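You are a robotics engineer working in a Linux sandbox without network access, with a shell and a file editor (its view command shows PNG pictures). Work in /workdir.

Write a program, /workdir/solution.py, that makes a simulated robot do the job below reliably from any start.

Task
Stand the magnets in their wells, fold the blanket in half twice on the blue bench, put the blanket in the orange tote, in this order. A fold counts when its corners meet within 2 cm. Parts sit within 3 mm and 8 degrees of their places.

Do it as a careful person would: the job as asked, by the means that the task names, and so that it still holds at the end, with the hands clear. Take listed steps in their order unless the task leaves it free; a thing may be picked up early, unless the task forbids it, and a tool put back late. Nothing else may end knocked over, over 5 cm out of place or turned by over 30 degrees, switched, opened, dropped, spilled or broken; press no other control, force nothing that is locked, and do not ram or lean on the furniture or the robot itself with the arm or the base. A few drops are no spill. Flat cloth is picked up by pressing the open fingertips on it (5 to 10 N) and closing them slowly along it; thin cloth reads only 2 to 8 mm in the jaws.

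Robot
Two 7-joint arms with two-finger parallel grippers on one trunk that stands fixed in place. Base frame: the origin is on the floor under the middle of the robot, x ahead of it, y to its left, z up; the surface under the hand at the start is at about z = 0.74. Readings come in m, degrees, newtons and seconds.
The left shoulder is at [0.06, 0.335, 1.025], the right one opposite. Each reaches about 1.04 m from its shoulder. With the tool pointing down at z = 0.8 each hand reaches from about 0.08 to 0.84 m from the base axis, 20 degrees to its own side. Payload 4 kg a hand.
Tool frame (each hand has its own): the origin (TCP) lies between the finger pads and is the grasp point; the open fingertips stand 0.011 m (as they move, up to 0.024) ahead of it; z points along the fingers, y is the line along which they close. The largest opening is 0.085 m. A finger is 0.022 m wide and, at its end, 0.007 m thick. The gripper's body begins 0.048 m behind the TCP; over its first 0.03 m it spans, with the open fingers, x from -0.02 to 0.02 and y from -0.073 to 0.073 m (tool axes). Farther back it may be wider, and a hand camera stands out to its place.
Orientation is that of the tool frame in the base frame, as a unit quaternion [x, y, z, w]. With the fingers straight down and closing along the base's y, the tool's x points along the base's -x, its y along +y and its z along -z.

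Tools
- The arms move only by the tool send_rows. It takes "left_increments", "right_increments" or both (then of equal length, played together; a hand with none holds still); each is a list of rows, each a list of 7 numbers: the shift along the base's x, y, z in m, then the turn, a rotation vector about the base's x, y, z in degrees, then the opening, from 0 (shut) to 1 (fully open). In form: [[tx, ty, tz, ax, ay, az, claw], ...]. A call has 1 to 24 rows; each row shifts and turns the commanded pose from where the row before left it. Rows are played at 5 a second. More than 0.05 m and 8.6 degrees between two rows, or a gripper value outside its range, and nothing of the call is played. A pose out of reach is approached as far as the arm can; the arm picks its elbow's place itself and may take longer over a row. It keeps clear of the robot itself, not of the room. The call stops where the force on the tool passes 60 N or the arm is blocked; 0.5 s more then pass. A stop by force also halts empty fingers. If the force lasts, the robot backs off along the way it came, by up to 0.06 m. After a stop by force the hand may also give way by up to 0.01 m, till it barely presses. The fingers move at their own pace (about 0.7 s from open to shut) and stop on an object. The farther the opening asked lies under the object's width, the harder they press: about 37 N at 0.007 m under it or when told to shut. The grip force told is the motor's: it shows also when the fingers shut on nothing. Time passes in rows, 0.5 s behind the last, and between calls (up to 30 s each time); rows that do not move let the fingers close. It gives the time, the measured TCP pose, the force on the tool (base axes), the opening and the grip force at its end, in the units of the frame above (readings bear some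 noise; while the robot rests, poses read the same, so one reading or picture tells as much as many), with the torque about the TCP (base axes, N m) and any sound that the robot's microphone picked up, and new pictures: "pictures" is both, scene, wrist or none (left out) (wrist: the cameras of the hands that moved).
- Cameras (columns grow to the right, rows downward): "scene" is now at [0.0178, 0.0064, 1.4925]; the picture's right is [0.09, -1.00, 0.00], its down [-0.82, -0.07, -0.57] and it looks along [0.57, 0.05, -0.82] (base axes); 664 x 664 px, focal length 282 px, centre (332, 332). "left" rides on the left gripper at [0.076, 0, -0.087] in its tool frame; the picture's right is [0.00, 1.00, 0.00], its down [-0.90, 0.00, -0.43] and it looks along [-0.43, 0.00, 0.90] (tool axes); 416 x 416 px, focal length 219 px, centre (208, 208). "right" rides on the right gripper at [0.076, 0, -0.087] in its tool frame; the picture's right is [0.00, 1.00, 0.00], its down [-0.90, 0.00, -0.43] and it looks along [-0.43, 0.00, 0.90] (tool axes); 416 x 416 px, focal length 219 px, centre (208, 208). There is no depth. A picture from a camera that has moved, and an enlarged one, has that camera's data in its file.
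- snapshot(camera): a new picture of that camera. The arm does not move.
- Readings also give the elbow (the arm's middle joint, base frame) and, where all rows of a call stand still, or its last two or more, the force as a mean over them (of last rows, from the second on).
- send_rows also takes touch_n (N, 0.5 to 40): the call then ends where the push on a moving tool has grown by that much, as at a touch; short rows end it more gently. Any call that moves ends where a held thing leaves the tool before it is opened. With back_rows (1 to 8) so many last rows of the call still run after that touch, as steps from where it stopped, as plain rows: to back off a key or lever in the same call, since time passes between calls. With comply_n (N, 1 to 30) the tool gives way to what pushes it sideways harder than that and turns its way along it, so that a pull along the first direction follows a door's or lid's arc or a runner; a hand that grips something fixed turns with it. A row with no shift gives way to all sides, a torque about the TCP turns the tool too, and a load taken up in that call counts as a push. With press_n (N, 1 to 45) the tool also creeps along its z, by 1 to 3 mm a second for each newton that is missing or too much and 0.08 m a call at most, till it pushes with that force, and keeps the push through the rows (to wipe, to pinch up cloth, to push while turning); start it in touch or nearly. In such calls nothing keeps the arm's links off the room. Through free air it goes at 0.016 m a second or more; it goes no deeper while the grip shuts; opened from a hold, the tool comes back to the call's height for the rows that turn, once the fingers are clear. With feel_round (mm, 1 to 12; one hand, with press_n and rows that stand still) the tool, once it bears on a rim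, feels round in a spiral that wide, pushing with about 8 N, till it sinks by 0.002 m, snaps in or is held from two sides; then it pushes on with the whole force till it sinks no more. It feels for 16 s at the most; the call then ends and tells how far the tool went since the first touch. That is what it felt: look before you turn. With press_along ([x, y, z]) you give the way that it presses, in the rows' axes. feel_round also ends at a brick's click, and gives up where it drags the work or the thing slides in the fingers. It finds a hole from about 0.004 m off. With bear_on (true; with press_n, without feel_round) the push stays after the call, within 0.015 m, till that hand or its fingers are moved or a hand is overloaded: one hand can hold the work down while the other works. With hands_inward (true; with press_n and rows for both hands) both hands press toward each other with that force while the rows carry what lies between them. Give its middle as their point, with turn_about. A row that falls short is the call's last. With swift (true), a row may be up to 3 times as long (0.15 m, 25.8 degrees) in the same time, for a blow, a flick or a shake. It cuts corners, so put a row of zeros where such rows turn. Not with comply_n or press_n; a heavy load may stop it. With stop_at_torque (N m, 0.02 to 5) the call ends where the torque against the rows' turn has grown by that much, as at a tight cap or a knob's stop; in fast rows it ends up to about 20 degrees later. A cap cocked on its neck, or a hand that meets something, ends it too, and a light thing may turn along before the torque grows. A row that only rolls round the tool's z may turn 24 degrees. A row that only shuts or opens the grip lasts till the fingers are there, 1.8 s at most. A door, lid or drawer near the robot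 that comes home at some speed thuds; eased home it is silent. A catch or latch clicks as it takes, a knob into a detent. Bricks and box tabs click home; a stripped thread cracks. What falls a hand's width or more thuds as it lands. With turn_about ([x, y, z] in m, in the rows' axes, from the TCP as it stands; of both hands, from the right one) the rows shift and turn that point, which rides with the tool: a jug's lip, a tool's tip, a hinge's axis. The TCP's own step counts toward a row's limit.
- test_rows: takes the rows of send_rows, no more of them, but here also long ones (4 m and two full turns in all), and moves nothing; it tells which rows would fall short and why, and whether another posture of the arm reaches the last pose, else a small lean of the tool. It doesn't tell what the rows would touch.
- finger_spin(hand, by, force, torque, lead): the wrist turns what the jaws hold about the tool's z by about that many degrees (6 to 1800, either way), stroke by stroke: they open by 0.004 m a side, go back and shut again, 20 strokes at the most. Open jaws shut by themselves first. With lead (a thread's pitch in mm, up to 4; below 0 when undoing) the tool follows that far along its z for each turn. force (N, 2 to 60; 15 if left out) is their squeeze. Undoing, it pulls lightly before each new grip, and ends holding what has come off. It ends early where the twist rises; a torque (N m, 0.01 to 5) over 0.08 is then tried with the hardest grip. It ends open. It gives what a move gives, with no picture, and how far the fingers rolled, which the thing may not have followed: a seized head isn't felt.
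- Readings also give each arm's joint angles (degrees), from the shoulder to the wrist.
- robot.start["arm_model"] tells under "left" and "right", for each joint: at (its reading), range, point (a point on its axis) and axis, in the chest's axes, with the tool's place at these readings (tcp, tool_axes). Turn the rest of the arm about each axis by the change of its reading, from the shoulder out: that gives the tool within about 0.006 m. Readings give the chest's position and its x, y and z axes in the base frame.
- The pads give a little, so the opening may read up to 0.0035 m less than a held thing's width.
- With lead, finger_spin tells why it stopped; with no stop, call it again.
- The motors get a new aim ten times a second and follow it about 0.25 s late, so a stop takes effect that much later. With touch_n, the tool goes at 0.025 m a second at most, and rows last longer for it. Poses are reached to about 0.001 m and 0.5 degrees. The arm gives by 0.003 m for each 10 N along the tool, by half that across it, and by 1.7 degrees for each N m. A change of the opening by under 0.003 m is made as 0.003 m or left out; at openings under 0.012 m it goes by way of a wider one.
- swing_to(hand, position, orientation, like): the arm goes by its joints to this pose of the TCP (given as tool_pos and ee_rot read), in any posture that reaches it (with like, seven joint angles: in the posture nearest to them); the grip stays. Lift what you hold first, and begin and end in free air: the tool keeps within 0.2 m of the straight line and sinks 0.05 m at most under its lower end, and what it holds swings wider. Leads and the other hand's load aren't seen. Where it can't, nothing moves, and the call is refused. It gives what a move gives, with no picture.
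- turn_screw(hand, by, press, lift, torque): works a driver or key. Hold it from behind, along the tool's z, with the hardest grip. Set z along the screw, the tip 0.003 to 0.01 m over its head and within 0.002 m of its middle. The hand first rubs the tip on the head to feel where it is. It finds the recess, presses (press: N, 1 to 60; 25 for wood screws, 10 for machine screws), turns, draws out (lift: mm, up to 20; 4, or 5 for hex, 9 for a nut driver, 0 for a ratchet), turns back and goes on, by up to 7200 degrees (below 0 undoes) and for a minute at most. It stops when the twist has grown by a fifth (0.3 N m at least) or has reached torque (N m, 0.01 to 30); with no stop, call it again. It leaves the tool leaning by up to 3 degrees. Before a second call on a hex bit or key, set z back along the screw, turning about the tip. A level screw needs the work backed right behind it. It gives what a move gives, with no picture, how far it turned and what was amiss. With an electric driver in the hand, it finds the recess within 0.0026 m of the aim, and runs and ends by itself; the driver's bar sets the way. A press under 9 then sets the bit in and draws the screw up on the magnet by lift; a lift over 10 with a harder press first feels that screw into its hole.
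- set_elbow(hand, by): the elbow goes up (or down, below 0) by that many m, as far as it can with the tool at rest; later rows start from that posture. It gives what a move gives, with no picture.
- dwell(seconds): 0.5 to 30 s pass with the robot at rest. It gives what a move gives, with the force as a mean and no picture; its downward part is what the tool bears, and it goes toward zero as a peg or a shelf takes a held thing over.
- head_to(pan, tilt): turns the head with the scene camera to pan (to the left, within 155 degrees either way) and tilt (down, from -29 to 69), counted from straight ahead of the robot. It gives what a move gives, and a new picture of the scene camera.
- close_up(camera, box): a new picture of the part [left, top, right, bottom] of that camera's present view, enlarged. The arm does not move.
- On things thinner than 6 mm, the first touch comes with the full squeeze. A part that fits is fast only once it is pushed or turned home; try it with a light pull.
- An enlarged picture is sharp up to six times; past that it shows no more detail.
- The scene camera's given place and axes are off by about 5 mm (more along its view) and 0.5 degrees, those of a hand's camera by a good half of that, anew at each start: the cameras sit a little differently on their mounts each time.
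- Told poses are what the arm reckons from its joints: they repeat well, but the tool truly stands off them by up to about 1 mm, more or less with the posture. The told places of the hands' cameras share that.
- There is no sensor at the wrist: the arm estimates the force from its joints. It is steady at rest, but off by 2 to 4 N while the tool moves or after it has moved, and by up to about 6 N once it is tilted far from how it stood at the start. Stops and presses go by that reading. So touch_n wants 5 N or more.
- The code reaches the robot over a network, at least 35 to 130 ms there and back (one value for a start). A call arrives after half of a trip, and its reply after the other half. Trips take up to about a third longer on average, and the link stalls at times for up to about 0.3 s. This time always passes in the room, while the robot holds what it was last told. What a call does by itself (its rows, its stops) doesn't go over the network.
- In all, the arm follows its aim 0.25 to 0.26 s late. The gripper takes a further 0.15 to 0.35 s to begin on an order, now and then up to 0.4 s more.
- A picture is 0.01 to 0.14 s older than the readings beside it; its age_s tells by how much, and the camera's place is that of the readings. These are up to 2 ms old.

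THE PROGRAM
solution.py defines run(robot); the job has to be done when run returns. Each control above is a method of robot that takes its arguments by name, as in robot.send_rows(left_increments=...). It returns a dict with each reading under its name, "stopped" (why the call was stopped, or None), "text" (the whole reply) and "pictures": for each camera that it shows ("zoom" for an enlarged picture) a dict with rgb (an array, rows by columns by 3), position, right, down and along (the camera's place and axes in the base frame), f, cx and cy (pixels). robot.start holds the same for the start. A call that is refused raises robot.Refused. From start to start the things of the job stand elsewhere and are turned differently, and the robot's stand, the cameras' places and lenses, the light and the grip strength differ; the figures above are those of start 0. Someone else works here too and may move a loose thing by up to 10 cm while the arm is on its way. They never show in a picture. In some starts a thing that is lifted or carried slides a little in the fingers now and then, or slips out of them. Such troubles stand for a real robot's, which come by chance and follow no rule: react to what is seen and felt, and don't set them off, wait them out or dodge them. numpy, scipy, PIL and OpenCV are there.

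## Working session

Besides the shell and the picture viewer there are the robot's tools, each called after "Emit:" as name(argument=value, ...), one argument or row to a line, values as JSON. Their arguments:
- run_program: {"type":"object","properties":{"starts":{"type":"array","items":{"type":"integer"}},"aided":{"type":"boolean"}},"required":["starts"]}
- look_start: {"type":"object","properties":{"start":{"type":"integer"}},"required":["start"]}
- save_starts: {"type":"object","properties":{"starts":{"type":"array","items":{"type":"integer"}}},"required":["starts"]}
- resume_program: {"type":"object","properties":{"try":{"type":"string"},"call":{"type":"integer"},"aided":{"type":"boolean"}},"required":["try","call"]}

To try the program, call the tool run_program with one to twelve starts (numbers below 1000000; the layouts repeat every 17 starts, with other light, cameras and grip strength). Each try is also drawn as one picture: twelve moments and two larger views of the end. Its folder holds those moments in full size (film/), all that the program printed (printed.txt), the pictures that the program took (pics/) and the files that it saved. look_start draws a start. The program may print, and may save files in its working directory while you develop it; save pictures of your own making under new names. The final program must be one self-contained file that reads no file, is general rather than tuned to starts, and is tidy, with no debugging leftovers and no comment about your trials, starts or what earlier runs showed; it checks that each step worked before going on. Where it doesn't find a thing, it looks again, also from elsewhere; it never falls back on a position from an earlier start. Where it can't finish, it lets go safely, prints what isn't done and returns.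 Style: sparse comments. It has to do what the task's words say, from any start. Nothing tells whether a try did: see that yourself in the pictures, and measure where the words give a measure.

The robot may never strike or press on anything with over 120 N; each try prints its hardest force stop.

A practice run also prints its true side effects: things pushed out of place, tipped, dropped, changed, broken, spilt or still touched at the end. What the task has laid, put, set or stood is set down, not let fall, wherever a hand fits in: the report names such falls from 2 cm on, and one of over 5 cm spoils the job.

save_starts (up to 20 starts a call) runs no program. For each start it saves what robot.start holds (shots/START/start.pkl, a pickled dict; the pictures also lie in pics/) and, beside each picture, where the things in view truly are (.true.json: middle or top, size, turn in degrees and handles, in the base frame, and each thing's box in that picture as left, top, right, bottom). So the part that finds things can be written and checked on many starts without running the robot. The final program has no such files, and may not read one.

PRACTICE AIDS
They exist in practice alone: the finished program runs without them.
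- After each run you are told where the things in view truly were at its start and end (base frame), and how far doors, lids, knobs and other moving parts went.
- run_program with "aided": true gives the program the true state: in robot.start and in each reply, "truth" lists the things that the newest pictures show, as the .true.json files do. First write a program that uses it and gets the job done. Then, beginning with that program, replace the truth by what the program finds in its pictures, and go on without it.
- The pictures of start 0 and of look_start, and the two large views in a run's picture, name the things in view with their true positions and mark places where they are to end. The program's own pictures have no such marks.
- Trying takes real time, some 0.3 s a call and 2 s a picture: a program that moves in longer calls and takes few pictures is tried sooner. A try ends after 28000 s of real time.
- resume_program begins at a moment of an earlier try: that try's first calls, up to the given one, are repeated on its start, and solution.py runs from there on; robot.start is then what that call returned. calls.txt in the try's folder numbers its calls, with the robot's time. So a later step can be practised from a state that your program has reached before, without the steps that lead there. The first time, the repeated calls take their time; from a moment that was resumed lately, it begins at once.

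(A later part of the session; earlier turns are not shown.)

```bash
cd /workdir && cat dev/cloth.py
```

```text
# ---------------------------------------------------------------- the blanket

SHORT, LONG = 0.35, 0.47
DIAGONAL = math.hypot(SHORT, LONG)
HANG_Z, CATCH_Z, CATCH_TILT = 1.52, 0.985, 95
JAWS, INSET = 0.058, 0.024
GATHER, HEM, BITE = 0.03, 0.016, 0.04


def trail(hang, over_edge=False):
    """Stations (ahead of where the hem ends, up) that draw hanging cloth out flat."""
    if over_edge:
        return [(-0.07, hang + 0.04), (-0.07, 0.04), (-0.01, 0.03), (hang, 0.015)]
    return [(-0.07, hang + 0.025), (0.07, hang - 0.055), (hang - 0.035, 0.04), (hang, 0.012)]


def crease(corners, trust):
    """The line that best mirrors each side's two corners onto each other, and the width across."""
    left, right = (corners[h].mean(0) for h in HANDS)
    f = line(left, right)

    def misfit(x):
        g = Frame(f(x[0]), f.az + x[1])
        return [trust[h] * e for h, (a, b) in corners.items() for e in ((a + b - 2 * g.origin) @ g.ahead, (a - b) @ g.left)]

    shift, turn = optimize.least_squares(misfit, [0, 0], x_scale=[0.001, 0.2], gtol=1e-14).x
    return Frame(f(shift), f.az + turn), norm(left - right)


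class Outline:
    """The blanket as one picture shows it, laid onto the bench top."""
    CELL = 0.0015

    def __init__(self, view, bench, centre, radius=0.45, z=TOP + 0.002):
        ticks = np.arange(-radius, radius, self.CELL)
        cells = at(centre, z) + np.stack([*np.meshgrid(ticks, ticks), np.zeros((len(ticks),) * 2)], -1)
        warm = (view.r - view.b) / (view.r + view.b)
        mask = (view.sample(warm, cells, -1) > 0.06) & (view.sample(view.g / view.r, cells) > 0.68)
        mask &= (view.sample(view.r, cells) > 35) & (bench.room(cells) > -0.03)
        mask = cv2.morphologyEx(mask.astype(np.uint8), cv2.MORPH_OPEN, np.ones((3, 3), np.uint8))
        rings = cv2.findContours(mask, cv2.RETR_EXTERNAL, cv2.CHAIN_APPROX_NONE)[0]
        ring = max(rings, key=cv2.contourArea, default=None)
        if ring is None or cv2.contourArea(ring) * self.CELL ** 2 < 0.001:
            raise Setback('the blanket is not in view')
        self.mask = cv2.drawContours(np.zeros_like(mask), [ring], -1, 1, -1) > 0
        self.inside = cells[self.mask]
        self.rim = cells[ring[:, 0, 1], ring[:, 0, 0]]
        self.view = view
        self.area = self.mask.sum() * self.CELL ** 2
        self.centre = self.inside.mean(0)

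    def lobe(self, point, radius=0.04):
        """The share of a disc round a rim point that is cloth, and the way into the cloth."""
        near = self.inside[norm(self.inside - point) < radius]
        return len(near) * self.CELL ** 2 / (math.pi * radius ** 2), unit(near.mean(0) - point)

    def corner(self, toward):
        """The corner that stands out most that way, the way into it, and whether it lies flat and square."""
        index = (self.rim @ toward).argmax()
        tip = self.rim[index]
        ring = np.roll(self.rim, -index, 0)
        lines = []
        for side in (ring[4:36], ring[-4:-36:-1]):
            mean = side.mean(0)
            along = np.linalg.svd(side - mean)[2][0]
            lines.append((mean, along * np.sign(along @ (mean - tip))))
        (p, a), (q, b) = lines
        if abs(a @ b) < 0.35 and self.view.shows(tip):
            meet = p + a * np.linalg.lstsq(np.c_[a, -b], q - p, rcond=None)[0][0]
            if norm(meet - tip) < 0.008:
                return meet, unit(a + b), True
        return tip, self.lobe(tip)[1], False


class Blanket:
    def __init__(self, arms, bench):
        self.arms, self.bench = arms, bench
        self.plan_hanging()
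        self.plan_flaps()
        self.plan_stage()

    # Where to work

    def frames(self, footprint, az=None, swing=45, count=500):
        """Frames in which the points (ahead, left, margin) lie on free bench."""
        spots = self.bench.spots
        turns = (heading(self.bench.ahead) if az is None else az) + np.arange(-swing, swing + 1, 7.5)
        every = Frame(np.repeat(spots, len(turns), 0), np.tile(turns, len(spots)))
        lack = np.max([margin - self.bench.room(every(a, s)) for a, s, margin in footprint], 0)
        fitting = np.flatnonzero(lack <= max(np.sort(lack)[10], 0))
        near = norm(every.origin[fitting, :2]) < norm(every.origin[fitting, :2]).min() + 0.2
        fitting = np.random.default_rng(0).permutation(fitting[near])
        return every[fitting[:count]]

    def plan_hanging(self):
        """A place over the free bench where either hand can hold the blanket up for the other."""
        spots = self.bench.spots[self.bench.room(self.bench.spots) > 0.13][::3]
        total = 2 * np.maximum(0.2 - self.bench.room(spots), 0)
        holds, takes = {}, {}
        turns = heading(self.bench.ahead) + np.arange(-67.5, 68, 7.5)
        for h in HANDS:
            holds[h], cost = easiest(h, at(spots, HANG_Z), tilt=70, tilts=(50, 120), swing=60)
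            q = pose(at(spots, CATCH_Z)[:, None], turns, CATCH_TILT)
            _, y, z = axes(q)
            effort = np.max([strain(h, moved(q, d)) for d in (0.05 * z, -0.17 * z + 0.06 * y, -0.17 * z - 0.06 * y)], 0)
            effort += (wrap(turns - outward(h, spots)[:, None] + SIDE[h] * 20) / 150) ** 2
            takes[h] = turns[effort.argmin(1)]
            total += cost + effort.min(1)
        best = total.argmin()
        self.axis = spots[best]
        self.hold_pose = {h: holds[h][best] for h in HANDS}
        self.take_heading = {h: takes[h][best] for h in HANDS}

    def plan_flaps(self):
        """Where to lay the blanket when it hangs from its diagonal, and which hand then keeps its corner."""
        f = self.frames([(a, s * w, m) for s in (1, -1) for a, w, m in ((0, 0.27, 0.02), (0.24, 0.12, 0.06))])
        cost = sum(easiest(h, f(a, SIDE[h] * 0.27, up), tilts=tilts)[1] for h in HANDS
                   for a, up, tilts in ((0.3, 0.25, (20, 70)), (0, 0.06, (0, 40))))
        picking = np.array([easiest(OTHER[h], f(0.22, SIDE[h] * 0.08))[1] for h in HANDS])
        best = (cost + 2 * picking.min(0)).argmin()
        self.flaps, self.keeper = f[best], HANDS[picking[:, best].argmin()]

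    def plan_stage(self):
        """Where to lay the blanket out for the first time, with its free hem toward the robot."""
        f = self.frames([(a, s * (SHORT / 2 + 0.02), 0.015) for s in (1, -1) for a in (0, LONG - 0.04)])
        stations = ((-0.06, 0.47, (0, 90), 30), (LONG - 0.04, 0.03, (0, 50), 30), (0, 0, (10, 40), 0))
        cost = sum(easiest(h, f(a, SIDE[h] * 0.135, up), f.az, tilts=tilts, swing=swing)[1] for h in HANDS
                   for a, up, tilts, swing in stations)
        self.stage = f[cost.argmin()]
        print('stage', cost.min())

    def hazard(self, poses):
        """A cost for hands that come near each other or the things on the bench."""
        low = sum(np.maximum(0.01 - self.bench.headroom(balls(h, poses[h])[..., 1:9, :], RADII[1:9]), 0) for h in HANDS)
        return (np.maximum(0.06 - clearance(poses), 0) / 0.04) ** 2 + (low / 0.01) ** 2

    def pair(self, options):
        """The best of both hands' choices taken together, and its cost."""
        (a, left), (b, right) = (options[h] for h in HANDS)
        cost = left[..., :, None] + right[..., None, :] + self.hazard({'left': a[..., :, None, :], 'right': b[..., None, :, :]})
        cost = cost.reshape(left.shape[:-1] + (-1,))
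        i, j = np.divmod(cost.argmin(-1), right.shape[-1])
        return {'left': pick(a, i), 'right': pick(b, j)}, cost.min(-1)

    def astride(self, f, width):
        """The best poses for pinching the two ends of a crease, and their cost."""
        turns, leans = np.repeat([-90, 90], 7), np.tile(np.arange(-20, 41, 10), 2)
        q = {h: pose(f(0, SIDE[h] * (width / 2 - INSET))[..., None, :], f.az[..., None] + turns, leans) for h in HANDS}
        return self.pair({h: (q[h], strain(h, q[h]) + ((leans - 10) / 80) ** 2) for h in HANDS})

    def track(self, start, grips, f, sign, length, over_edge):
        """Both hands' choices on the way that lifts the held line and lays the piece down in the frames f."""
        width = norm(grips['left'][:3] - grips['right'][:3])
        by_hem = length > 0.6 * LONG
        hang = length - (HEM if by_hem else GATHER)
        stations = [f.shifted(sign * (a - length / 2), up) for a, up in trail(hang, over_edge)]
        top = stations[0].origin[..., 2].max() - TOP + 0.02
        lift = [Frame(at(start.origin + s * (stations[0].origin - start.origin), TOP + r * top),
                      start.az + s * (f.az - start.az)) for s, r in ((0.1, 0.5), (0.3, 1), (0.65, 1))]
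        for g in lift + stations:
            up = g.origin[..., 2].max() - TOP
            leeway = 15 * int(up / 0.028)
            freedom = {'swing': min(leeway, 45), 'roll': min(leeway, 30)} if by_hem else {'roll': min(leeway + 45, 60)}
            yield {h: choices(h, g(0, SIDE[h] * width / 2), q[3] + g.az - start.az, q[4] + 60 * up * by_hem,
                              (-20, 40 + 100 * up), **freedom) for h, q in grips.items()}

    def effort(self, track):
        """A quick estimate of a track's cost."""
        return sum(sum(c.min(-1) for _, c in options.values())
                   + np.minimum(self.hazard({h: pick(q, c.argmin(-1)) for h, (q, c) in options.items()}), 1)
                   for options in track)

    def plan_laying(self, start, grips, length, width, outlook):
        """Where to lay the hanging piece down, which way to draw it, and whether over the bench's edge."""
        f = self.frames([(a * length / 2, s * width / 2, 0.02) for s in (1, -1) for a in (1, -1)], start.az, 60,
                        400 if length > 0.6 * LONG else 120)
        ways = [(f, -1, False)]
        if length < 0.6 * LONG:
            edge = self.bench.edge(width / 2 + 0.02).shifted(0.03 + length / 2)
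            ways += [(f, 1, False), (Frame(edge.origin, start.az + wrap(edge.az - start.az)), 1, True)]
        plans = []
        for f, sign, over_edge in ways:
            cost = outlook(f) + norm(f.origin - start.origin) + abs(f.az - start.az) / 300 - 4 * over_edge
            cost = cost + self.effort(self.track(start, grips, f, sign, length, over_edge))
            plans.append((cost.min(), f[cost.argmin()], sign, over_edge))
        print('laying', [(round(c, 1), f.origin[:2], float(f.az), s, e) for c, f, s, e in plans])
        return min(plans, key=lambda plan: plan[0])[1:]

    def across(self, f):
        """The cost of pinching the second crease, with the left hand at one end or the other."""
        return np.array([self.astride(Frame(f.origin, f.az + turn), LONG / 2)[1] for turn in (90, -90)])

    # Single moves

    def check_hold(self, *hands):
        if not all(self.arms.holds(h) for h in hands or HANDS):
            raise Setback('the blanket slipped out')

    def survey(self, hand, centre, height=0.33, radius=0.45):
        """The outline from above."""
        self.arms.claw[hand] = 1.0
        here = self.arms.pose(hand)
        view = self.arms.view_from(hand, moved(here, max(0.88 - here[2], 0) * UP), eye(hand, centre, height))
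        return Outline(view, self.bench, centre, radius)

    def pinch(self, poses, opening=JAWS, outer=None):
        """Presses the open fingertips on the cloth and shuts them along it, to end in the given poses.

        Where a way out of the cloth is given, only the finger on that side travels."""
        arms = self.arms
        travel = {h: opening / 2 * outer[h] if outer else np.zeros(3) for h in poses}
        for h in poses:
            arms.claw[h] = opening / STROKE
        low = 0.01 - 0.012 * (opening / STROKE) ** 2
        arms.glide({h: [moved(q, travel[h] + up * UP) for up in (0.05, low)] for h, q in poses.items()})
        widths = np.r_[np.full(3, opening), np.linspace(opening, 0.014, round(opening / 0.007)), 0, 0]
        creep = np.diff(np.r_[opening, np.maximum(widths, 0.004)]) / opening
        arms.play({h: np.c_[creep[:, None] * travel[h], np.zeros((len(widths), 3)), widths / STROKE] for h in poses},
                  press_n=8, press_along=[0, 0, -1])
        for h in poses:
            arms.claw[h] = 0
        arms.play({h: [[0, 0, 0.012, 0, 0, 0, 0]] * 2 + [[0] * 7] for h in poses})
        return all(arms.holds(h) for h in poses)

    def carry(self, frame, width, stations, facing=None, **options):
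        """Moves both hands side by side through stations (ahead, up, tilt) of a frame."""
        ways = {h: [easiest(h, frame(a, SIDE[h] * width / 2, up), facing, tilt, (0, 45 + min(200 * up, 55)),
                            0 if facing is None else 30)[0] for a, up, tilt in stations] for h in HANDS}
        reply = self.arms.glide(ways, **options)
        self.check_hold()
        return reply

    def span(self):
        return norm(self.arms.tip('left') - self.arms.tip('right'))

    def stretch(self, most):
        """Draws the hands apart until the cloth is taut; gives the span."""
        arms = self.arms
        line = arms.tip('left') - arms.tip('right')
        more = max(most - norm(line), 0.004) / 2 * unit(line)
        arms.glide({h: [moved(arms.pose(h), SIDE[h] * more)] for h in HANDS}, step=0.01, ease=False, touch_n=7)
        self.check_hold()
        return self.span()

    # From the heap to a short edge

    def take_any(self):
        """Pinches the heap at its most pointed end."""
        centre = self.bench.middle
        hand = min(HANDS, key=lambda h: easiest(h, centre)[1])
        for attempt in range(4):
            outline = self.survey(hand, centre)
            centre = outline.centre
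            rim = outline.rim[::8]
            lobes = [outline.lobe(p) for p in rim]
            inward = np.array([d for _, d in lobes])
            q, cost = easiest(hand, at(rim + (0.03 + 0.012 * attempt) * inward, TOP), swing=30)
            cost = cost + 3 * np.array([s for s, _ in lobes]) - 2 * norm(rim - centre) + (self.bench.room(q) < 0.04)
            if self.pinch({hand: q[cost.argmin()]}, JAWS + 0.008 * attempt):
                return hand
        raise Setback('could not pick up the blanket')

    def hoist(self, hand):
        arms = self.arms
        q = arms.pose(hand)
        arms.go(hand, moved(q, max(0.95 - q[2], 0) * UP), self.hold_pose[hand])
        self.check_hold(hand)

    def hanging_mask(self, view):
        labels, _ = ndimage.label(view.yellow())
        x = view.pixel(at(self.axis, view.place[2] + 0.1))[0]
        strip = labels[:6, max(int(x) - 110, 0):int(x) + 110]
        counts = np.bincount(strip.ravel(), minlength=2)[1:]
        return ndimage.binary_dilation(np.isin(labels, 1 + np.flatnonzero(counts > 12)))

    def level_with_eye(self, taker):
        """Lowers the blanket until its end is level with the free hand's camera."""
        arms, holder = self.arms, OTHER[taker]
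        for _ in range(5):
            view = arms.look(taker)
            rows, columns = np.nonzero(self.hanging_mask(view))
            rise = 0.14
            if len(rows) > 50:
                rays = view.ray(np.c_[columns, rows])
                rise = (rays[:, 2] / norm(rays[:, :2])).min() * norm((self.axis - view.place)[:2])
            if abs(rise) < 0.012:
                return view
            arms.go(holder, moved(arms.pose(holder), -rise * UP), rest=2)
            self.check_hold(holder)
        raise Setback('the hanging blanket is not in view')

    def lowest_end(self, taker):
        """The lowest end of the hanging blanket, carved out of two views from the side."""
        arms = self.arms
        front = pose(at(self.axis, CATCH_Z), self.take_heading[taker], CATCH_TILT)
        _, y, z = axes(front)
        first, second = (moved(front, -0.17 * z + SIDE[taker] * s * y) for s in (-0.06, 0.06))
        if norm(arms.tip(taker) - first[:3]) < 0.2:
            arms.go(taker, first)
        else:
            arms.swing(taker, first)
        views = [self.level_with_eye(taker), arms.view_from(taker, second)]
        ticks = np.arange(-0.13, 0.131, 0.004)
        levels = views[0].place[2] + np.arange(-0.03, 0.06, 0.003)
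        cells = at(self.axis, 0) + np.stack(np.meshgrid(ticks, ticks, levels), -1).reshape(-1, 3)
        for view in views:
            cells = cells[view.sample(self.hanging_mask(view), cells) > 0.5]
        if len(cells) < 30:
            raise Setback('the hanging blanket is not in view')
        low = np.sort(cells[:, 2])[2]
        end = cells[cells[:, 2] < low + 0.005].mean(0)
        for rise in (0.01, 0.02):
            layer = cells[(abs(cells[:, 2] - low - rise) < 0.004) & (norm((cells - end)[:, :2]) < 0.03)]
            end = layer.mean(0) if len(layer) else end
        return at(end, low)

    def catch_lowest(self, taker):
        """Takes the lowest end with the free hand; gives the length that hung."""
        arms = self.arms
        for attempt in range(3):
            end = self.lowest_end(taker)
            print('end', end)
            q = pose(end + (0.022 + 0.008 * attempt) * UP, self.take_heading[taker], CATCH_TILT)
            z = axes(q)[2]
            arms.go(taker, moved(q, -0.08 * z), moved(q, (0.025 + 0.012 * attempt) * z), step=0.03)
            arms.grip([taker], 0)
            if arms.holds(taker):
                return arms.tip(OTHER[taker])[2] - end[2]
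            arms.grip([taker], STROKE)
            arms.go(taker, moved(q, -0.12 * z))
        raise Setback('could not catch the hanging end')

    def level(self, taker, width):
        """Brings the two held ends to the same height, side by side."""
        arms, holder = self.arms, OTHER[taker]
        f = Frame(self.axis, heading(self.bench.ahead) + np.arange(-45.0, 46, 15))
        cost = sum(easiest(h, f(0, SIDE[h] * width / 2, 0.5), None, 55, (0, 90))[1] for h in HANDS)
        f = Frame(self.axis, f.az[(cost + ((f.az - self.flaps.az) / 100) ** 2).argmin()])
        near = {h: easiest(h, f(0, SIDE[h] * min(width / 2, 0.14), 0.5), None, 55, (0, 90))[0] for h in HANDS}
        arms.go(holder, near[holder])
        arms.swing(taker, near[taker])
        if not arms.at_ease(holder):
            arms.swing(holder, near[holder])
        self.carry(f, width, [(0, 0.5, 55)])

    def leave_to(self, holder):
        """The other hand lets go and gets out of the way."""
        arms, hand = self.arms, OTHER[holder]
        arms.grip([hand], STROKE)
        q = arms.pose(hand)
        arms.go(hand, moved(q, -0.05 * axes(q)[2]), moved(q, -0.05 * axes(q)[2] + 0.08 * way(q[3] + SIDE[hand] * 90)))

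    def hold_diagonal(self, holder):
        """Hand over hand, by the lowest end, until two opposite corners are held."""
        for _ in range(5):
            taker = OTHER[holder]
            self.hoist(holder)
            length = self.catch_lowest(taker)
            print('length', length)
            self.level(taker, length - 0.02 if length > DIAGONAL - 0.15 else min(length - 0.06, 0.34))
            if length > DIAGONAL - 0.15 and self.stretch(DIAGONAL + 0.02) > DIAGONAL - 0.075:
                print('span', self.span())
                return
            self.leave_to(taker)
            holder = taker
        raise Setback('found no two opposite corners')

    def take_flap(self):
        """Lays the two free corners on the bench and changes one hand over to the one next to the other hand."""
        arms, f, keeper = self.arms, self.flaps, self.keeper
        picker = OTHER[keeper]
        self.carry(f, self.span() - 0.01, [(0.3, 0.27, 45), (0.27, 0.21, 40), (0.15, 0.15, 30), (0, 0.05, 25)],
                   step=0.035)
        arms.grip([picker], STROKE)
        q = arms.pose(picker)
        arms.go(picker, moved(q, 0.12 * UP))
        if not arms.at_ease(picker):
            arms.swing(picker, self.arms.rest_pose(picker))
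        for _ in range(3):
            outline = self.survey(picker, f(0.16, SIDE[keeper] * 0.02), 0.25, 0.25)
            tip, inward, square = outline.corner(way(f.az + SIDE[keeper] * 25))
            print('flap', tip, inward, square, norm((tip - arms.tip(keeper))[:2]))
            if not square or norm((tip - arms.tip(keeper))[:2]) > SHORT + 0.01:
                break
            q = easiest(picker, at(tip + 0.024 * inward, TOP), heading(-inward), 15, swing=15)[0]
            if self.pinch({picker: q}):
                return True
        return False

    def hold_short_edge(self, holder):
        arms = self.arms
        for _ in range(4):
            self.hold_diagonal(holder)
            holder = self.keeper
            if self.take_flap():
                arms.glide({h: [moved(arms.pose(h), 0.12 * UP)] for h in HANDS})
                self.carry(self.stage, SHORT - 0.12, [(0.1, 0.53, 55)])
                span = self.stretch(SHORT + 0.02)
                print('edge', span)
                if SHORT - 0.095 < span < SHORT:
                    return
                holder = OTHER[holder]
                self.leave_to(holder)
            else:
                arms.claw[OTHER[holder]] = 1.0
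                arms.go(OTHER[holder], self.arms.rest_pose(OTHER[holder]))
        raise Setback('could not get hold of a short edge')

    # Looking at the flat blanket

    def inspect(self, centre, height):
        """The outline from above, by the hand that gets there more easily."""
        hand = nearer(at(centre, TOP + height))
        view = self.arms.view_at(hand, eye(hand, centre - 0.05 * way(outward(hand, centre)), height))
        return Outline(view, self.bench, centre)

    def corners(self, outlines, f, ends=(1, -1)):
        """The corners on each hand's side, at the given ends of the piece, and whether all lie flat."""
        found = {h: [outlines[h].corner(way(f.az + SIDE[h] * (90 - 45 * e))) for e in ends] for h in HANDS}
        print('corners', [(c[0][:2], c[2]) for h in HANDS for c in found[h]])
        return {h: at([c[0] for c in found[h]], TOP) for h in HANDS}, all(c[2] for h in HANDS for c in found[h])

    # Folding

    def lay_hem(self):
        """Draws the hanging blanket out on the bench, away from the robot, and lets go."""
        arms, f, width, hang = self.arms, self.stage, self.span() - 0.008, LONG - 0.035
        self.carry(f, width, [(-0.06, hang + 0.03, 40)], f.az, step=0.035, rest=2)
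        self.carry(f, width, [(0.07, hang - 0.055, 40), (hang - 0.05, 0.07, 35), (hang - 0.005, 0.03, 35)], f.az, step=0.03)
        arms.grip(HANDS, JAWS)
        arms.glide({h: [moved(arms.pose(h), 0.03 * UP), moved(arms.pose(h), 0.12 * UP - 0.08 * f.ahead)] for h in HANDS})
        return f

    def pinch_hem(self, edge):
        """Takes the two near corners of a flat short edge."""
        for _ in range(3):
            spots = {h: edge(0, SIDE[h] * SHORT / 2) for h in HANDS}
            views = self.arms.reach({h: eye(h, spots[h], 0.12, edge.az) for h in HANDS})
            corners, flat = self.corners({h: Outline(views[h], self.bench, spots[h], 0.14) for h in HANDS}, edge, [-1])
            edge = line(corners['left'][0], corners['right'][0])
            grips = {h: easiest(h, corners[h][0] + HEM * edge.ahead - SIDE[h] * BITE * edge.left, edge.az, 20, (10, 40))[0]
                     for h in HANDS}
            if self.pinch(grips, outer={h: SIDE[h] * edge.left for h in HANDS}):
                return edge.shifted(HEM), grips
            self.arms.grip(HANDS, JAWS)
        raise Setback('could not pinch the corners')

    def lay(self, start, grips, length, width, outlook):
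        """Lifts what the hands have pinched and draws it out flat at a good place; gives that place and the way."""
        f, sign, over_edge = self.plan_laying(start, grips, length, width, outlook)
        self.follow(self.track(start, grips, f, sign, length, over_edge))
        return f, sign

    def follow(self, track):
        track = [self.pair(options)[0] for options in track]
        for part, step, rest in ((track[:4], 0.04, 3), (track[4:], 0.028, 0)):
            self.arms.glide({h: [p[h] for p in part] for h in HANDS}, step=step, rest=rest)
            self.check_hold()

    def smooth_off(self, f):
        """Opens the fingers along the bench, as they were shut, and strokes the corners outward."""
        arms, opening = self.arms, 0.04
        share = np.r_[0, 0, 0, np.linspace(0.3, 1, 6), np.ones(7)]
        rows = {}
        for h in HANDS:
            out = SIDE[h] * f.left
            steps = np.diff(np.r_[0, share])[:, None] * opening / 2 * out
            steps[-6:-1] += 0.004 * (0.5 * out - f.ahead)
            rows[h] = np.c_[steps, np.zeros_like(steps), share * opening / STROKE]
            arms.claw[h] = opening / STROKE
        arms.play(rows, press_n=5, press_along=[0, 0, -1])
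        arms.glide({h: [moved(arms.pose(h), 0.08 * UP)] for h in HANDS}, step=0.025)

    def sweep_off(self, hands, ahead):
        """Opens the fingers a little and brushes the gathered cloth down ahead of them."""
        arms = self.arms
        arms.grip(hands, 0.026)
        steps = (0.008 * UP, 0.008 * UP + 0.035 * ahead, 0.08 * UP + 0.04 * ahead)
        arms.glide({h: [moved(arms.pose(h), d) for d in steps] for h in hands}, step=0.02)

    def spread(self):
        """From a held short edge to a blanket that lies flat."""
        edge, grips = self.pinch_hem(self.lay_hem())
        f, _ = self.lay(edge, grips, LONG, SHORT, lambda g: 2 * self.astride(g, SHORT)[1])
        self.smooth_off(f)
        return f

    def fold(self, f, corners, length, trust, outlook):
        """Lifts the piece by its crease, so that the halves hang together, and lays it down again."""
        f, width = crease(corners, trust)
        hover = {h: moved(q, (0.6 * length - 0.1) * UP) for h, q in self.astride(f, width)[0].items()}
        reply = self.arms.reach(hover, 'wrist')
        corners, flat = self.corners({h: Outline(self.arms.look(h, reply), self.bench, f.origin) for h in HANDS}, f)
        f, width = crease(corners, trust)
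        print('crease', f.origin, f.az, width)
        grips = self.astride(f, width)[0]
        if not self.pinch(grips, STROKE):
            raise Setback('could not pinch the crease')
        f, sign = self.lay(f, grips, length / 2, width, outlook)
        self.sweep_off(HANDS, sign * f.ahead)
        return f, sign

    def measure(self, f, length, width):
        """The corners of the piece, which must lie flat and be of the given size."""
        outline = self.inspect(f.origin, 0.1 + 0.45 * max(length, width))
        corners, flat = self.corners({h: outline for h in HANDS}, f)
        print('size', [norm(corners[h][0] - corners[h][1]) for h in HANDS], norm(corners['left'] - corners['right']), outline.area / length / width)
        return corners

    def fold_twice(self, f):
        corners = self.measure(f, LONG, SHORT)
        f, sign = self.fold(f, corners, LONG, {h: 1 for h in HANDS}, lambda g: 2 * self.across(g).min(0))
        turn = (90, -90)[self.across(f).argmin()]
        hinge = -sign * turn // 90
        f = Frame(f.origin, f.az + turn)
        corners = self.measure(f, SHORT, LONG / 2)
        f, _ = self.fold(f, corners, SHORT, {h: 0.4 if SIDE[h] == hinge else 1 for h in HANDS},
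                         lambda g: 2 * self.astride(g, LONG / 2)[1])
        corners = self.measure(f, SHORT / 2, LONG / 2)
        return crease(corners, {h: 1 for h in HANDS})[0], hinge

    # Into the tote

    def put_away(self, hinge):
        """Takes the packet by both ends of its closed side, which lies ahead in the given frame, and draws it over the rim."""
        bench, length = self.bench, SHORT / 2
        start, out = hinge.shifted(-GATHER), hinge.ahead
        if abs(wrap(start.az - heading(bench.ahead))) > 100:
            start = Frame(start.origin, start.az + 180)
        start = Frame(start.origin, heading(bench.ahead) + wrap(start.az - heading(bench.ahead)))
        plans = []
        for turn in (90, -90):
            places = bench.origin + np.arange(0.01, 0.05, 0.008)[:, None] * bench.ahead + 0.01 * bench.left + 0.008 * UP
            f = Frame(places, np.full(len(places), heading(bench.ahead) + turn))
            grips, cost = self.pair({h: choices(h, start(0, SIDE[h] * (LONG / 4 - INSET)), start.az - turn, 10, (-20, 40))
                                     for h in HANDS})
            cost = cost + self.effort(self.track(start, grips, f, -turn // 90, length, False))
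            cost = cost + 10 * norm(places - places.mean(0))
            plans.append((cost.min(), grips, f[cost.argmin()], -turn // 90))
        print('put', [(p[0], p[2].origin, p[2].az) for p in plans])
        _, grips, f, sign = min(plans, key=lambda plan: plan[0])
        track = self.track(start, grips, f, sign, length, False)
        if self.arms is None: return grips, track
        self.arms.reach({h: moved(q, 0.06 * UP) for h, q in grips.items()})
        if not self.pinch(grips, outer={h: out for h in HANDS}):
            raise Setback('could not pinch the packet')
        self.follow(track)
        self.sweep_off(HANDS, -bench.left)
```

```bash
cd /workdir && cat dev/room.py && cat dev/magnets.py
```

```text
# ---------------------------------------------------------------- the tote and the bench

RIM, FLOOR = 0.032, 0.004


class Tote(Frame):
    """The tote's middle and long axis, as one view shows them."""

    def __init__(self, view, az):
        ring = next(iter(rings(view.orange())), None)
        if ring is None:
            raise Setback('the tote is not in view')
        rim = view.ground(ring, TOP + RIM)
        centre, size, turn = cv2.minAreaRect(rim[:, :2].astype(np.float32))
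        self.width, self.length = sorted(size)
        if not 0.12 < self.width < self.length < 0.6:
            raise Setback('the tote is not in view')
        turn += 90 * (size[0] < size[1])
        super().__init__(np.r_[centre, TOP], az + wrap(2 * (turn - az)) / 2)
        hull = cv2.contourArea(cv2.convexHull(rim[:, :2].astype(np.float32)))
        self.whole = view.shows(rim, 3).all() and hull > 0.94 * self.width * self.length

    def outside(self, points):
        """How far points lie outside the rim."""
        ahead, left = self.local(points)
        return np.maximum(abs(ahead) - self.length / 2, abs(left) - self.width / 2)

    def divider(self, well):
        """Where along the tote the wall behind the row of wells stands."""
        ahead = self.local(well)[0]
        return 2 * ahead - math.copysign(self.length / 2, ahead)


def sight_tote(arms):
    """The tote as the scene camera shows it."""
    view = arms.look('scene')
    pan = float(heading(view.axes[2]))
    for turn in (35, -35, 70, -70, 0):
        try:
            return Tote(view, pan)
        except Setback:
            view = arms.look('scene', arms.call('head_to', pan=pan + turn, tilt=50))
    raise Setback('the tote was not found')


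def survey_tote(arms, tote):
    """The tote and a view of it from above."""
    hand = nearer(tote(0, 0, 0.33))
    for back, aside in ((0.1, 0), (0.12, 0), (0.15, 0.06), (0.15, -0.06), (0.05, 0)):
        spot = tote.origin - back * way(outward(hand, tote.origin)) + aside * tote.left
        arms.rise(*HANDS, z=TOP + 0.08)
        view = arms.view_at(hand, eye(hand, spot, 0.3))
        try:
            tote = Tote(view, tote.az)
        except Setback:
            arms.reach({})
            tote = sight_tote(arms)
            continue
        print('tote', tote.origin, tote.az, tote.length, tote.width, tote.whole)
        if tote.whole and norm(tote.origin - spot) < back + 0.06:
            return tote, view
    raise Setback('got no clear view of the tote')


class Bench:
    """A map of the blue bench: its near edge, the blanket's place, and the room round that."""
    CELL, RADIUS = 0.005, 0.9

    def __init__(self, views, centre, tote):
        self.tote = tote
        self.cells = cells = grid(at(centre, TOP), self.RADIUS, self.CELL)
        blue = ndimage.binary_opening(np.any([v.sample(v.pale_blue(), cells) > 0.5 for v in views], 0), iterations=2)
        if not blue.any():
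            raise Setback('the bench is not in view')
        ring = rings(ndimage.binary_closing(blue, iterations=4))[0]
        hull = filled(cv2.convexHull(ring), blue)
        yellow = np.any([v.sample(v.yellow(), cells) > 0.5 for v in views], 0) & hull & ~blue
        heap = next(iter(rings(ndimage.binary_opening(yellow, iterations=2))), None)
        if heap is None:
            raise Setback('the blanket is not in view')
        heap = filled(heap, blue)
        self.heap = cells[heap].mean(0)
        free = (blue | ndimage.binary_dilation(heap, iterations=4)) & hull
        free = ~ndimage.binary_opening(~free, iterations=2, border_value=1) | (tote.outside(cells) < 0.03) & hull
        self.space = self.CELL * (ndimage.distance_transform_edt(free) - ndimage.distance_transform_edt(~free) - 2)
        self.clutter = self.CELL * ndimage.distance_transform_edt(~ndimage.binary_opening(hull & ~free, iterations=3))
        self.front = self.near_edge(ring)
        self.ahead = self.front.ahead
        spots = cells[::3, ::3].reshape(-1, 3)
        self.spots = spots[(self.room(spots) > 0.012) & (norm(spots - self.heap) < 0.55)]
        self.middle = self.spots[self.room(self.spots).argmax()]

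    def near_edge(self, ring):
        rim = self.cells[ring[:, 1], ring[:, 0]]
        corners = cv2.approxPolyDP(cv2.convexHull(ring), 3, True)[:, 0]
        corners = self.cells[corners[:, 1], corners[:, 0]]
        sides = [line(a, b) for a, b in zip(corners, np.roll(corners, 1, 0))]
        sides = [Frame(f.origin, f.az + 180 * (f.local(self.heap)[0] < 0)) for f in sides]
        f = max(sides, key=lambda f: (f.origin @ f.ahead > 0) * (abs(f.local(rim)[0]) < 0.015).sum())
        ahead, left = f.local(rim[abs(f.local(rim)[0]) < 0.02])
        slope, offset = np.polyfit(left, ahead, 1)
        return Frame(f(offset + 2 * self.CELL), wrap(f.az - math.degrees(slope)))

    def read(self, field, points):
        index = (points[..., :2] - self.cells[0, 0, :2]) / self.CELL
        values = ndimage.map_coordinates(field, index.reshape(-1, 2).T, order=1, mode='nearest')
        return values.reshape(index.shape[:-1])

    def room(self, points):
        """How far points lie from anything that is not free bench."""
        return np.minimum(self.read(self.space, points), self.tote.outside(points))

    def headroom(self, centres, radii):
        """How far the lowest of some balls is above what stands on the bench."""
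        outside = self.tote.outside(centres)
        floor = np.where(abs(outside) < 0.7 * radii + 0.004, RIM + 0.004, (outside < 0) * 0.008)
        floor = np.where(self.read(self.clutter, centres) < radii, 0.13, floor)
        return (centres[..., 2] - radii - TOP - floor).min(-1)

    def edge(self, margin):
        """Frames along the near edge that have free bench to both sides."""
        along = self.front.local(self.heap)[1] + np.arange(-0.5, 0.5, 0.01)[:, None]
        room = np.min([self.room(self.front(a, along + s * margin)) for a in (0.04, 0.14, 0.24) for s in (-1, 0, 1)], 0)
        along = along[room >= min(room.max(), 0.004)]
        return Frame(self.front(0, along), np.full(len(along), self.front.az))


def line(left, right):
    return Frame((left + right) / 2, heading(left - right) - 90)


def survey_bench(arms, tote):
    """Maps the bench from the head and both hands."""
    reply = arms.reach({}, pictures='both')
    bench = Bench([arms.look(camera, reply) for camera in ('scene', *HANDS)], arms.focus, tote)
    arms.focus = bench.middle
    return bench


# ---------------------------------------------------------------- the magnets

KNOB, KNOB_LEVEL, WELL, WELL_DEPTH, WELL_LEVEL = 0.011, 0.029, 0.017, 0.01, 0.011
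CARRY = 0.047


def knobs(view, level=KNOB_LEVEL):
    return [p for p in view.patches(view.deep_blue(), TOP + level) if 0.65 * KNOB < p.radius < 1.6 * KNOB]


def wells(view):
    red = view.r - (view.g + view.b) / 2
    floors = (view.r > 1.2 * view.g) & (red > 15) & (red > 0.45 * ndimage.maximum_filter(red, 7))
    return [p for p in view.patches(floors, TOP + WELL_LEVEL) if 0.75 * WELL < p.radius < 1.2 * WELL and p.roundness > 0.75]


def apart(a, b):
    return norm((a - b)[..., :2])


def nearest(patches, point):
    best = min(patches, key=lambda p: apart(p.middle, point), default=None)
    if best is None or apart(best.middle, point) > 0.02:
        raise Setback('a magnet or a well is not where it was seen')
    return best


def lying_way(knob):
    """The way from the stem to the knob of a magnet that lies on its side."""
    spread = knob.points - knob.middle
    along, across = np.linalg.svd(spread, full_matrices=False)[2][:2]
    return along * np.sign((spread @ along) @ (spread @ across) ** 2)


def gripping(point, az, tilt, foot):
    """The pose in which the fingertips hold the knob of a magnet that stands at a point."""
    q = pose(at(point, TOP + foot + KNOB_LEVEL), az, tilt)
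    return moved(q, 0.011 * axes(q)[2])


def peering(point, az, tilt):
    """A pose from which the hand's camera looks steeply down on a point, past the fingers."""
    q = pose(at(point, TOP + 0.075), az, np.minimum(tilt, 30))
    x, _, z = axes(q)
    slant = np.radians(np.clip(0, q[..., 4:5] - 20, q[..., 4:5] + 8))
    return moved(q, at(0.111 * z - 0.076 * x, 0) - 0.15 * np.tan(slant) * way(q[..., 3]))


class Magnets:
    def __init__(self, arms, tote):
        self.arms, self.tote = arms, tote
        self.seats = []

    def loose(self, view):
        """The magnets in view that have not been stood in a well."""
        return [p.middle for p in knobs(view) if self.tote.outside(p.middle) < 0.25
                and all(apart(p.middle, self.tote(*seat)) > 0.01 for seat in self.seats)]

    def survey(self):
        """The loose magnets and the empty wells."""
        self.tote, view = survey_tote(self.arms, self.tote)
        seen = [p.middle for p in knobs(view, FLOOR + KNOB_LEVEL)]
        self.seats = [seat for seat in self.seats if any(apart(p, self.tote(*seat)) < 0.006 for p in seen)]
        print('survey', len(self.seats), np.array(self.loose(view)).ravel(), len(wells(view)))
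        return self.loose(view), [p.middle for p in wells(view) if self.tote.outside(p.middle) < -WELL]

    def search(self):
        """Looks for loose magnets all round the tote."""
        for ahead, left in ((0.2, 0), (-0.25, 0), (0, -0.25), (0, 0.3), (0.25, -0.2), (0.25, 0.3)):
            spot = self.tote(ahead, left, 0.3)
            hand = nearer(spot)
            q = eye(hand, spot, 0.3)
            if strain(hand, q) < 1:
                loose = [p for p in self.loose(self.arms.view_at(hand, q)) if self.tote.outside(p) > 0]
                if loose:
                    return loose
        return []

    def foot(self, magnet):
        return FLOOR * (self.tote.outside(magnet) < 0)

    def effort(self, hand, q):
        idle = OTHER[hand]
        return (strain(hand, q) + straightness(hand, q) + (wrap(q[..., 3] - outward(hand, q)) / 250) ** 2
                + 5 * (clearance({hand: q, idle: self.arms.rest_pose(idle)}) < 0.08))

    def plan(self, magnet, well, others):
        """The hand, its tilt, and its headings at the magnet and at the well."""
        tote, tilts = self.tote, np.arange(-25, 41, 5)
        picks = gripping(magnet, (tote.az + np.arange(0, 360, 15))[:, None], tilts, 0)
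        drops = gripping(well, (tote.az + np.arange(0, 360, 90))[:, None], tilts, FLOOR)
        x, y, z = (a[..., None, :] for a in axes(picks))
        edges = np.array(list(itertools.product((-0.011, 0, 0.011), (-0.028, -0.018, 0.018, 0.028), (0, 0.02))))
        fingers = picks[..., None, :3] + edges[:, :1] * x + edges[:, 1:2] * y - edges[:, 2:] * z
        divider = abs(tote.local(fingers)[0] - tote.divider(well)) + np.maximum(tote.outside(fingers), 0)
        room = np.min([abs(tote.outside(fingers)), divider, *(apart(fingers, p) - KNOB for p in others)], 0).min(-1)
        plans = []
        for h in HANDS:
            pick_cost, drop_cost = (self.effort(h, q) + strain(h, peering(p, q[..., 3], tilts))
                                    for q, p in ((picks, magnet), (drops, well)))
            pick_cost += (np.maximum(0.012 - room, 0) / 0.008) ** 2
            drop_cost[1::2] += 0.15
            cost = pick_cost.min(0) + drop_cost.min(0) + (tilts / 45) ** 2
            i = cost.argmin()
            plans.append((cost[i], h, tilts[i], picks[pick_cost[:, i].argmin(), i, 3], drops[drop_cost[:, i].argmin(), i, 3]))
        print('plan', min(plans))
        return min(plans)[1:]

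    def calibrate(self, hand):
        for spot in (self.tote(0.1, 0.25), self.tote(0.05), self.tote(0, 0.2), self.tote(0.3, 0.2)):
            if hand not in self.arms.shift:
                self.arms.view_at(hand, eye(hand, spot, 0.1))

    def carry(self, hand, *points, **options):
        self.arms.go(hand, *points, **options)
        if not self.arms.holds(hand):
            raise Setback('the magnet slipped out')

    def grasp(self, hand, q):
        """Comes down round the knob and grips it."""
        arms = self.arms
        arms.go(hand, moved(q, 0.045 * UP), moved(q, 0.028 * UP))
        arms.go(hand, q, step=0.005, ease=False, touch_n=8)
        if arms.tip(hand)[2] > q[2] + 0.011:
            raise Setback('something is in the way of the fingers')
        arms.grip([hand], 0)
        print('miss', q[:3] - arms.tip(hand), arms.gap(hand))
        if not KNOB < arms.gap(hand) < 2.4 * KNOB:
            raise Setback('missed the magnet')

    def lower(self, hand, q):
        """Comes down toward a pose until the magnet bears on something; gives the height that is left."""
        self.carry(hand, moved(q, -0.008 * UP), step=0.0025, ease=False, touch_n=7)
        return self.arms.tip(hand)[2] - q[2]

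    def bring(self, hand, q, up=0.02):
        """Carries the magnet over the tote's rim, and down to just above a pose."""
        here = self.arms.pose(hand)
        z = max(here[2], q[2] + CARRY - FLOOR)
        self.carry(hand, moved(here, (z - here[2]) * UP), moved(q, (z - q[2]) * UP), step=0.035)
        self.carry(hand, moved(q, up * UP), step=0.005, ease=False, touch_n=8)

    def set_upright(self, hand, view, magnet):
        """Lays a tipped magnet out on the tote's floor, where there is room to turn it onto its base."""
        arms, foot = self.arms, self.foot(magnet)
        knob = nearest(knobs(view, foot + KNOB), magnet)
        axis = lying_way(knob)
        flips, tilts = np.array([0, 180])[:, None, None], np.arange(0, 31, 10)[:, None]
        ways = self.tote.az + np.arange(0, 360, 15)
        spots = self.tote(0, 0, FLOOR) + 0.06 * way(ways)
        start = pose(at(knob.middle + 0.004 * axis, TOP + foot + 0.004), heading(axis) + flips, tilts)
        start[..., 2] += KNOB * np.sin(np.radians(tilts))
        rest = pose(spots, ways + flips, tilts)
        rest[..., 2] = start[..., 2] - foot + FLOOR
        under, over = pose(spots + 0.006 * UP, ways, -25), pose(spots + 0.03 * UP, ways, 55)
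        cost = sum(self.effort(hand, q) for q in (start, rest, under, over)) + (tilts / 30) ** 2
        i, j, k = np.unravel_index(cost.argmin(), cost.shape)
        print('upright', cost.min(), knob.middle, axis, start[i, j, 0], rest[i, j, k])
        arms.claw[hand] = 0.04 / STROKE
        self.grasp(hand, start[i, j, 0])
        self.bring(hand, rest[i, j, k], 0.008)
        self.lower(hand, rest[i, j, k])
        arms.grip([hand], 0.04)
        arms.rise(hand, z=TOP + 0.06)
        knob = nearest(knobs(arms.view_from(hand, peering(spots[k], ways[k], 0), rest=2), FLOOR + KNOB), spots[k])
        axis = lying_way(knob)
        self.grasp(hand, pose(at(knob.middle + 0.002 * axis, under[k, 2]), heading(axis), -25))
        self.bring(hand, over[k], 0.014)
        self.lower(hand, over[k])
        arms.grip([hand], 0.045)

    def insert(self, hand, q):
        """Lowers the held magnet into a well, trying round the aim if it lands on the rim."""
        self.bring(hand, q, WELL_DEPTH + 0.005)
        for offset in (np.zeros(3), *0.0017 * way(q[3] + np.array([0, 180, 60, 240, 120, 300]))):
            if offset.any():
                self.carry(hand, moved(self.arms.pose(hand), 0.004 * UP), moved(q, offset + (WELL_DEPTH + 0.005) * UP))
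            height = self.lower(hand, moved(q, offset))
            print('height', height, q[:3] - self.arms.tip(hand))
            if height < 0.7 * WELL_DEPTH:
                return
        raise Setback('the magnet did not go into its well')

    def move(self, magnet, well, others):
        """Looks closely at the well and at the magnet, and brings the one into the other."""
        arms, foot = self.arms, self.foot(magnet)
        hand, tilt, pick_az, drop_az = self.plan(magnet, well, others)
        self.calibrate(hand)
        arms.reach({hand: moved(peering(well, drop_az, tilt), 0.04 * UP)})
        arms.claw[hand] = (0.031 if foot else 0.036) / STROKE
        grip = None
        try:
            if well is not magnet:
                well = nearest(wells(arms.view_from(hand, peering(well, drop_az, tilt), rest=2)), well).middle
            view = arms.view_from(hand, peering(magnet, pick_az, tilt), rest=2)
            knob = nearest(knobs(view, foot + KNOB_LEVEL), magnet)
            print('knob', knob.middle, knob.radius, knob.roundness, 'well', well)
            if knob.roundness < 0.84:
                return self.set_upright(hand, view, knob.middle)
            q = gripping(knob.middle, pick_az, tilt, foot)
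            self.grasp(hand, q)
            grip = arms.pose(hand)
            ahead = (q - grip)[:3] @ way(pick_az)
            if well is magnet:
                grip = pose(self.tote(0, 0, grip[2] - TOP), pick_az, tilt)
                raise Setback('a magnet covers the last well')
            self.insert(hand, gripping(well - ahead * way(drop_az), drop_az, tilt, FLOOR + grip[2] - q[2]))
            self.seats.append(self.tote.local(well))
        except Setback as setback:
            print('setback', setback)
            if arms.holds(hand):
                grip = pose(self.tote(0, 0, 0.03), *arms.pose(hand)[3:]) if grip is None else grip
                self.bring(hand, grip, 0.012)
                self.lower(hand, moved(grip, -0.015 * UP))
        finally:
            arms.grip([hand], max(0.031, arms.gap(hand)))
            arms.rise(hand, z=TOP + 0.08)

    def stand(self):
        """Stands the magnets in the wells; tells whether all wells are full."""
        for _ in range(16):
            loose, empty = self.survey()
            empty = empty or [p for p in loose if self.tote.outside(p) < 0]
            if self.seats and not empty:
                return True
            loose = loose or self.search()
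            if not loose or not empty:
                break
            magnet = min(loose, key=self.tote.outside)
            others = [p for p in loose if p is not magnet] + [self.tote(*seat) for seat in self.seats]
            self.move(magnet, max(empty, key=lambda p: apart(p, magnet)), others)
        return False
```

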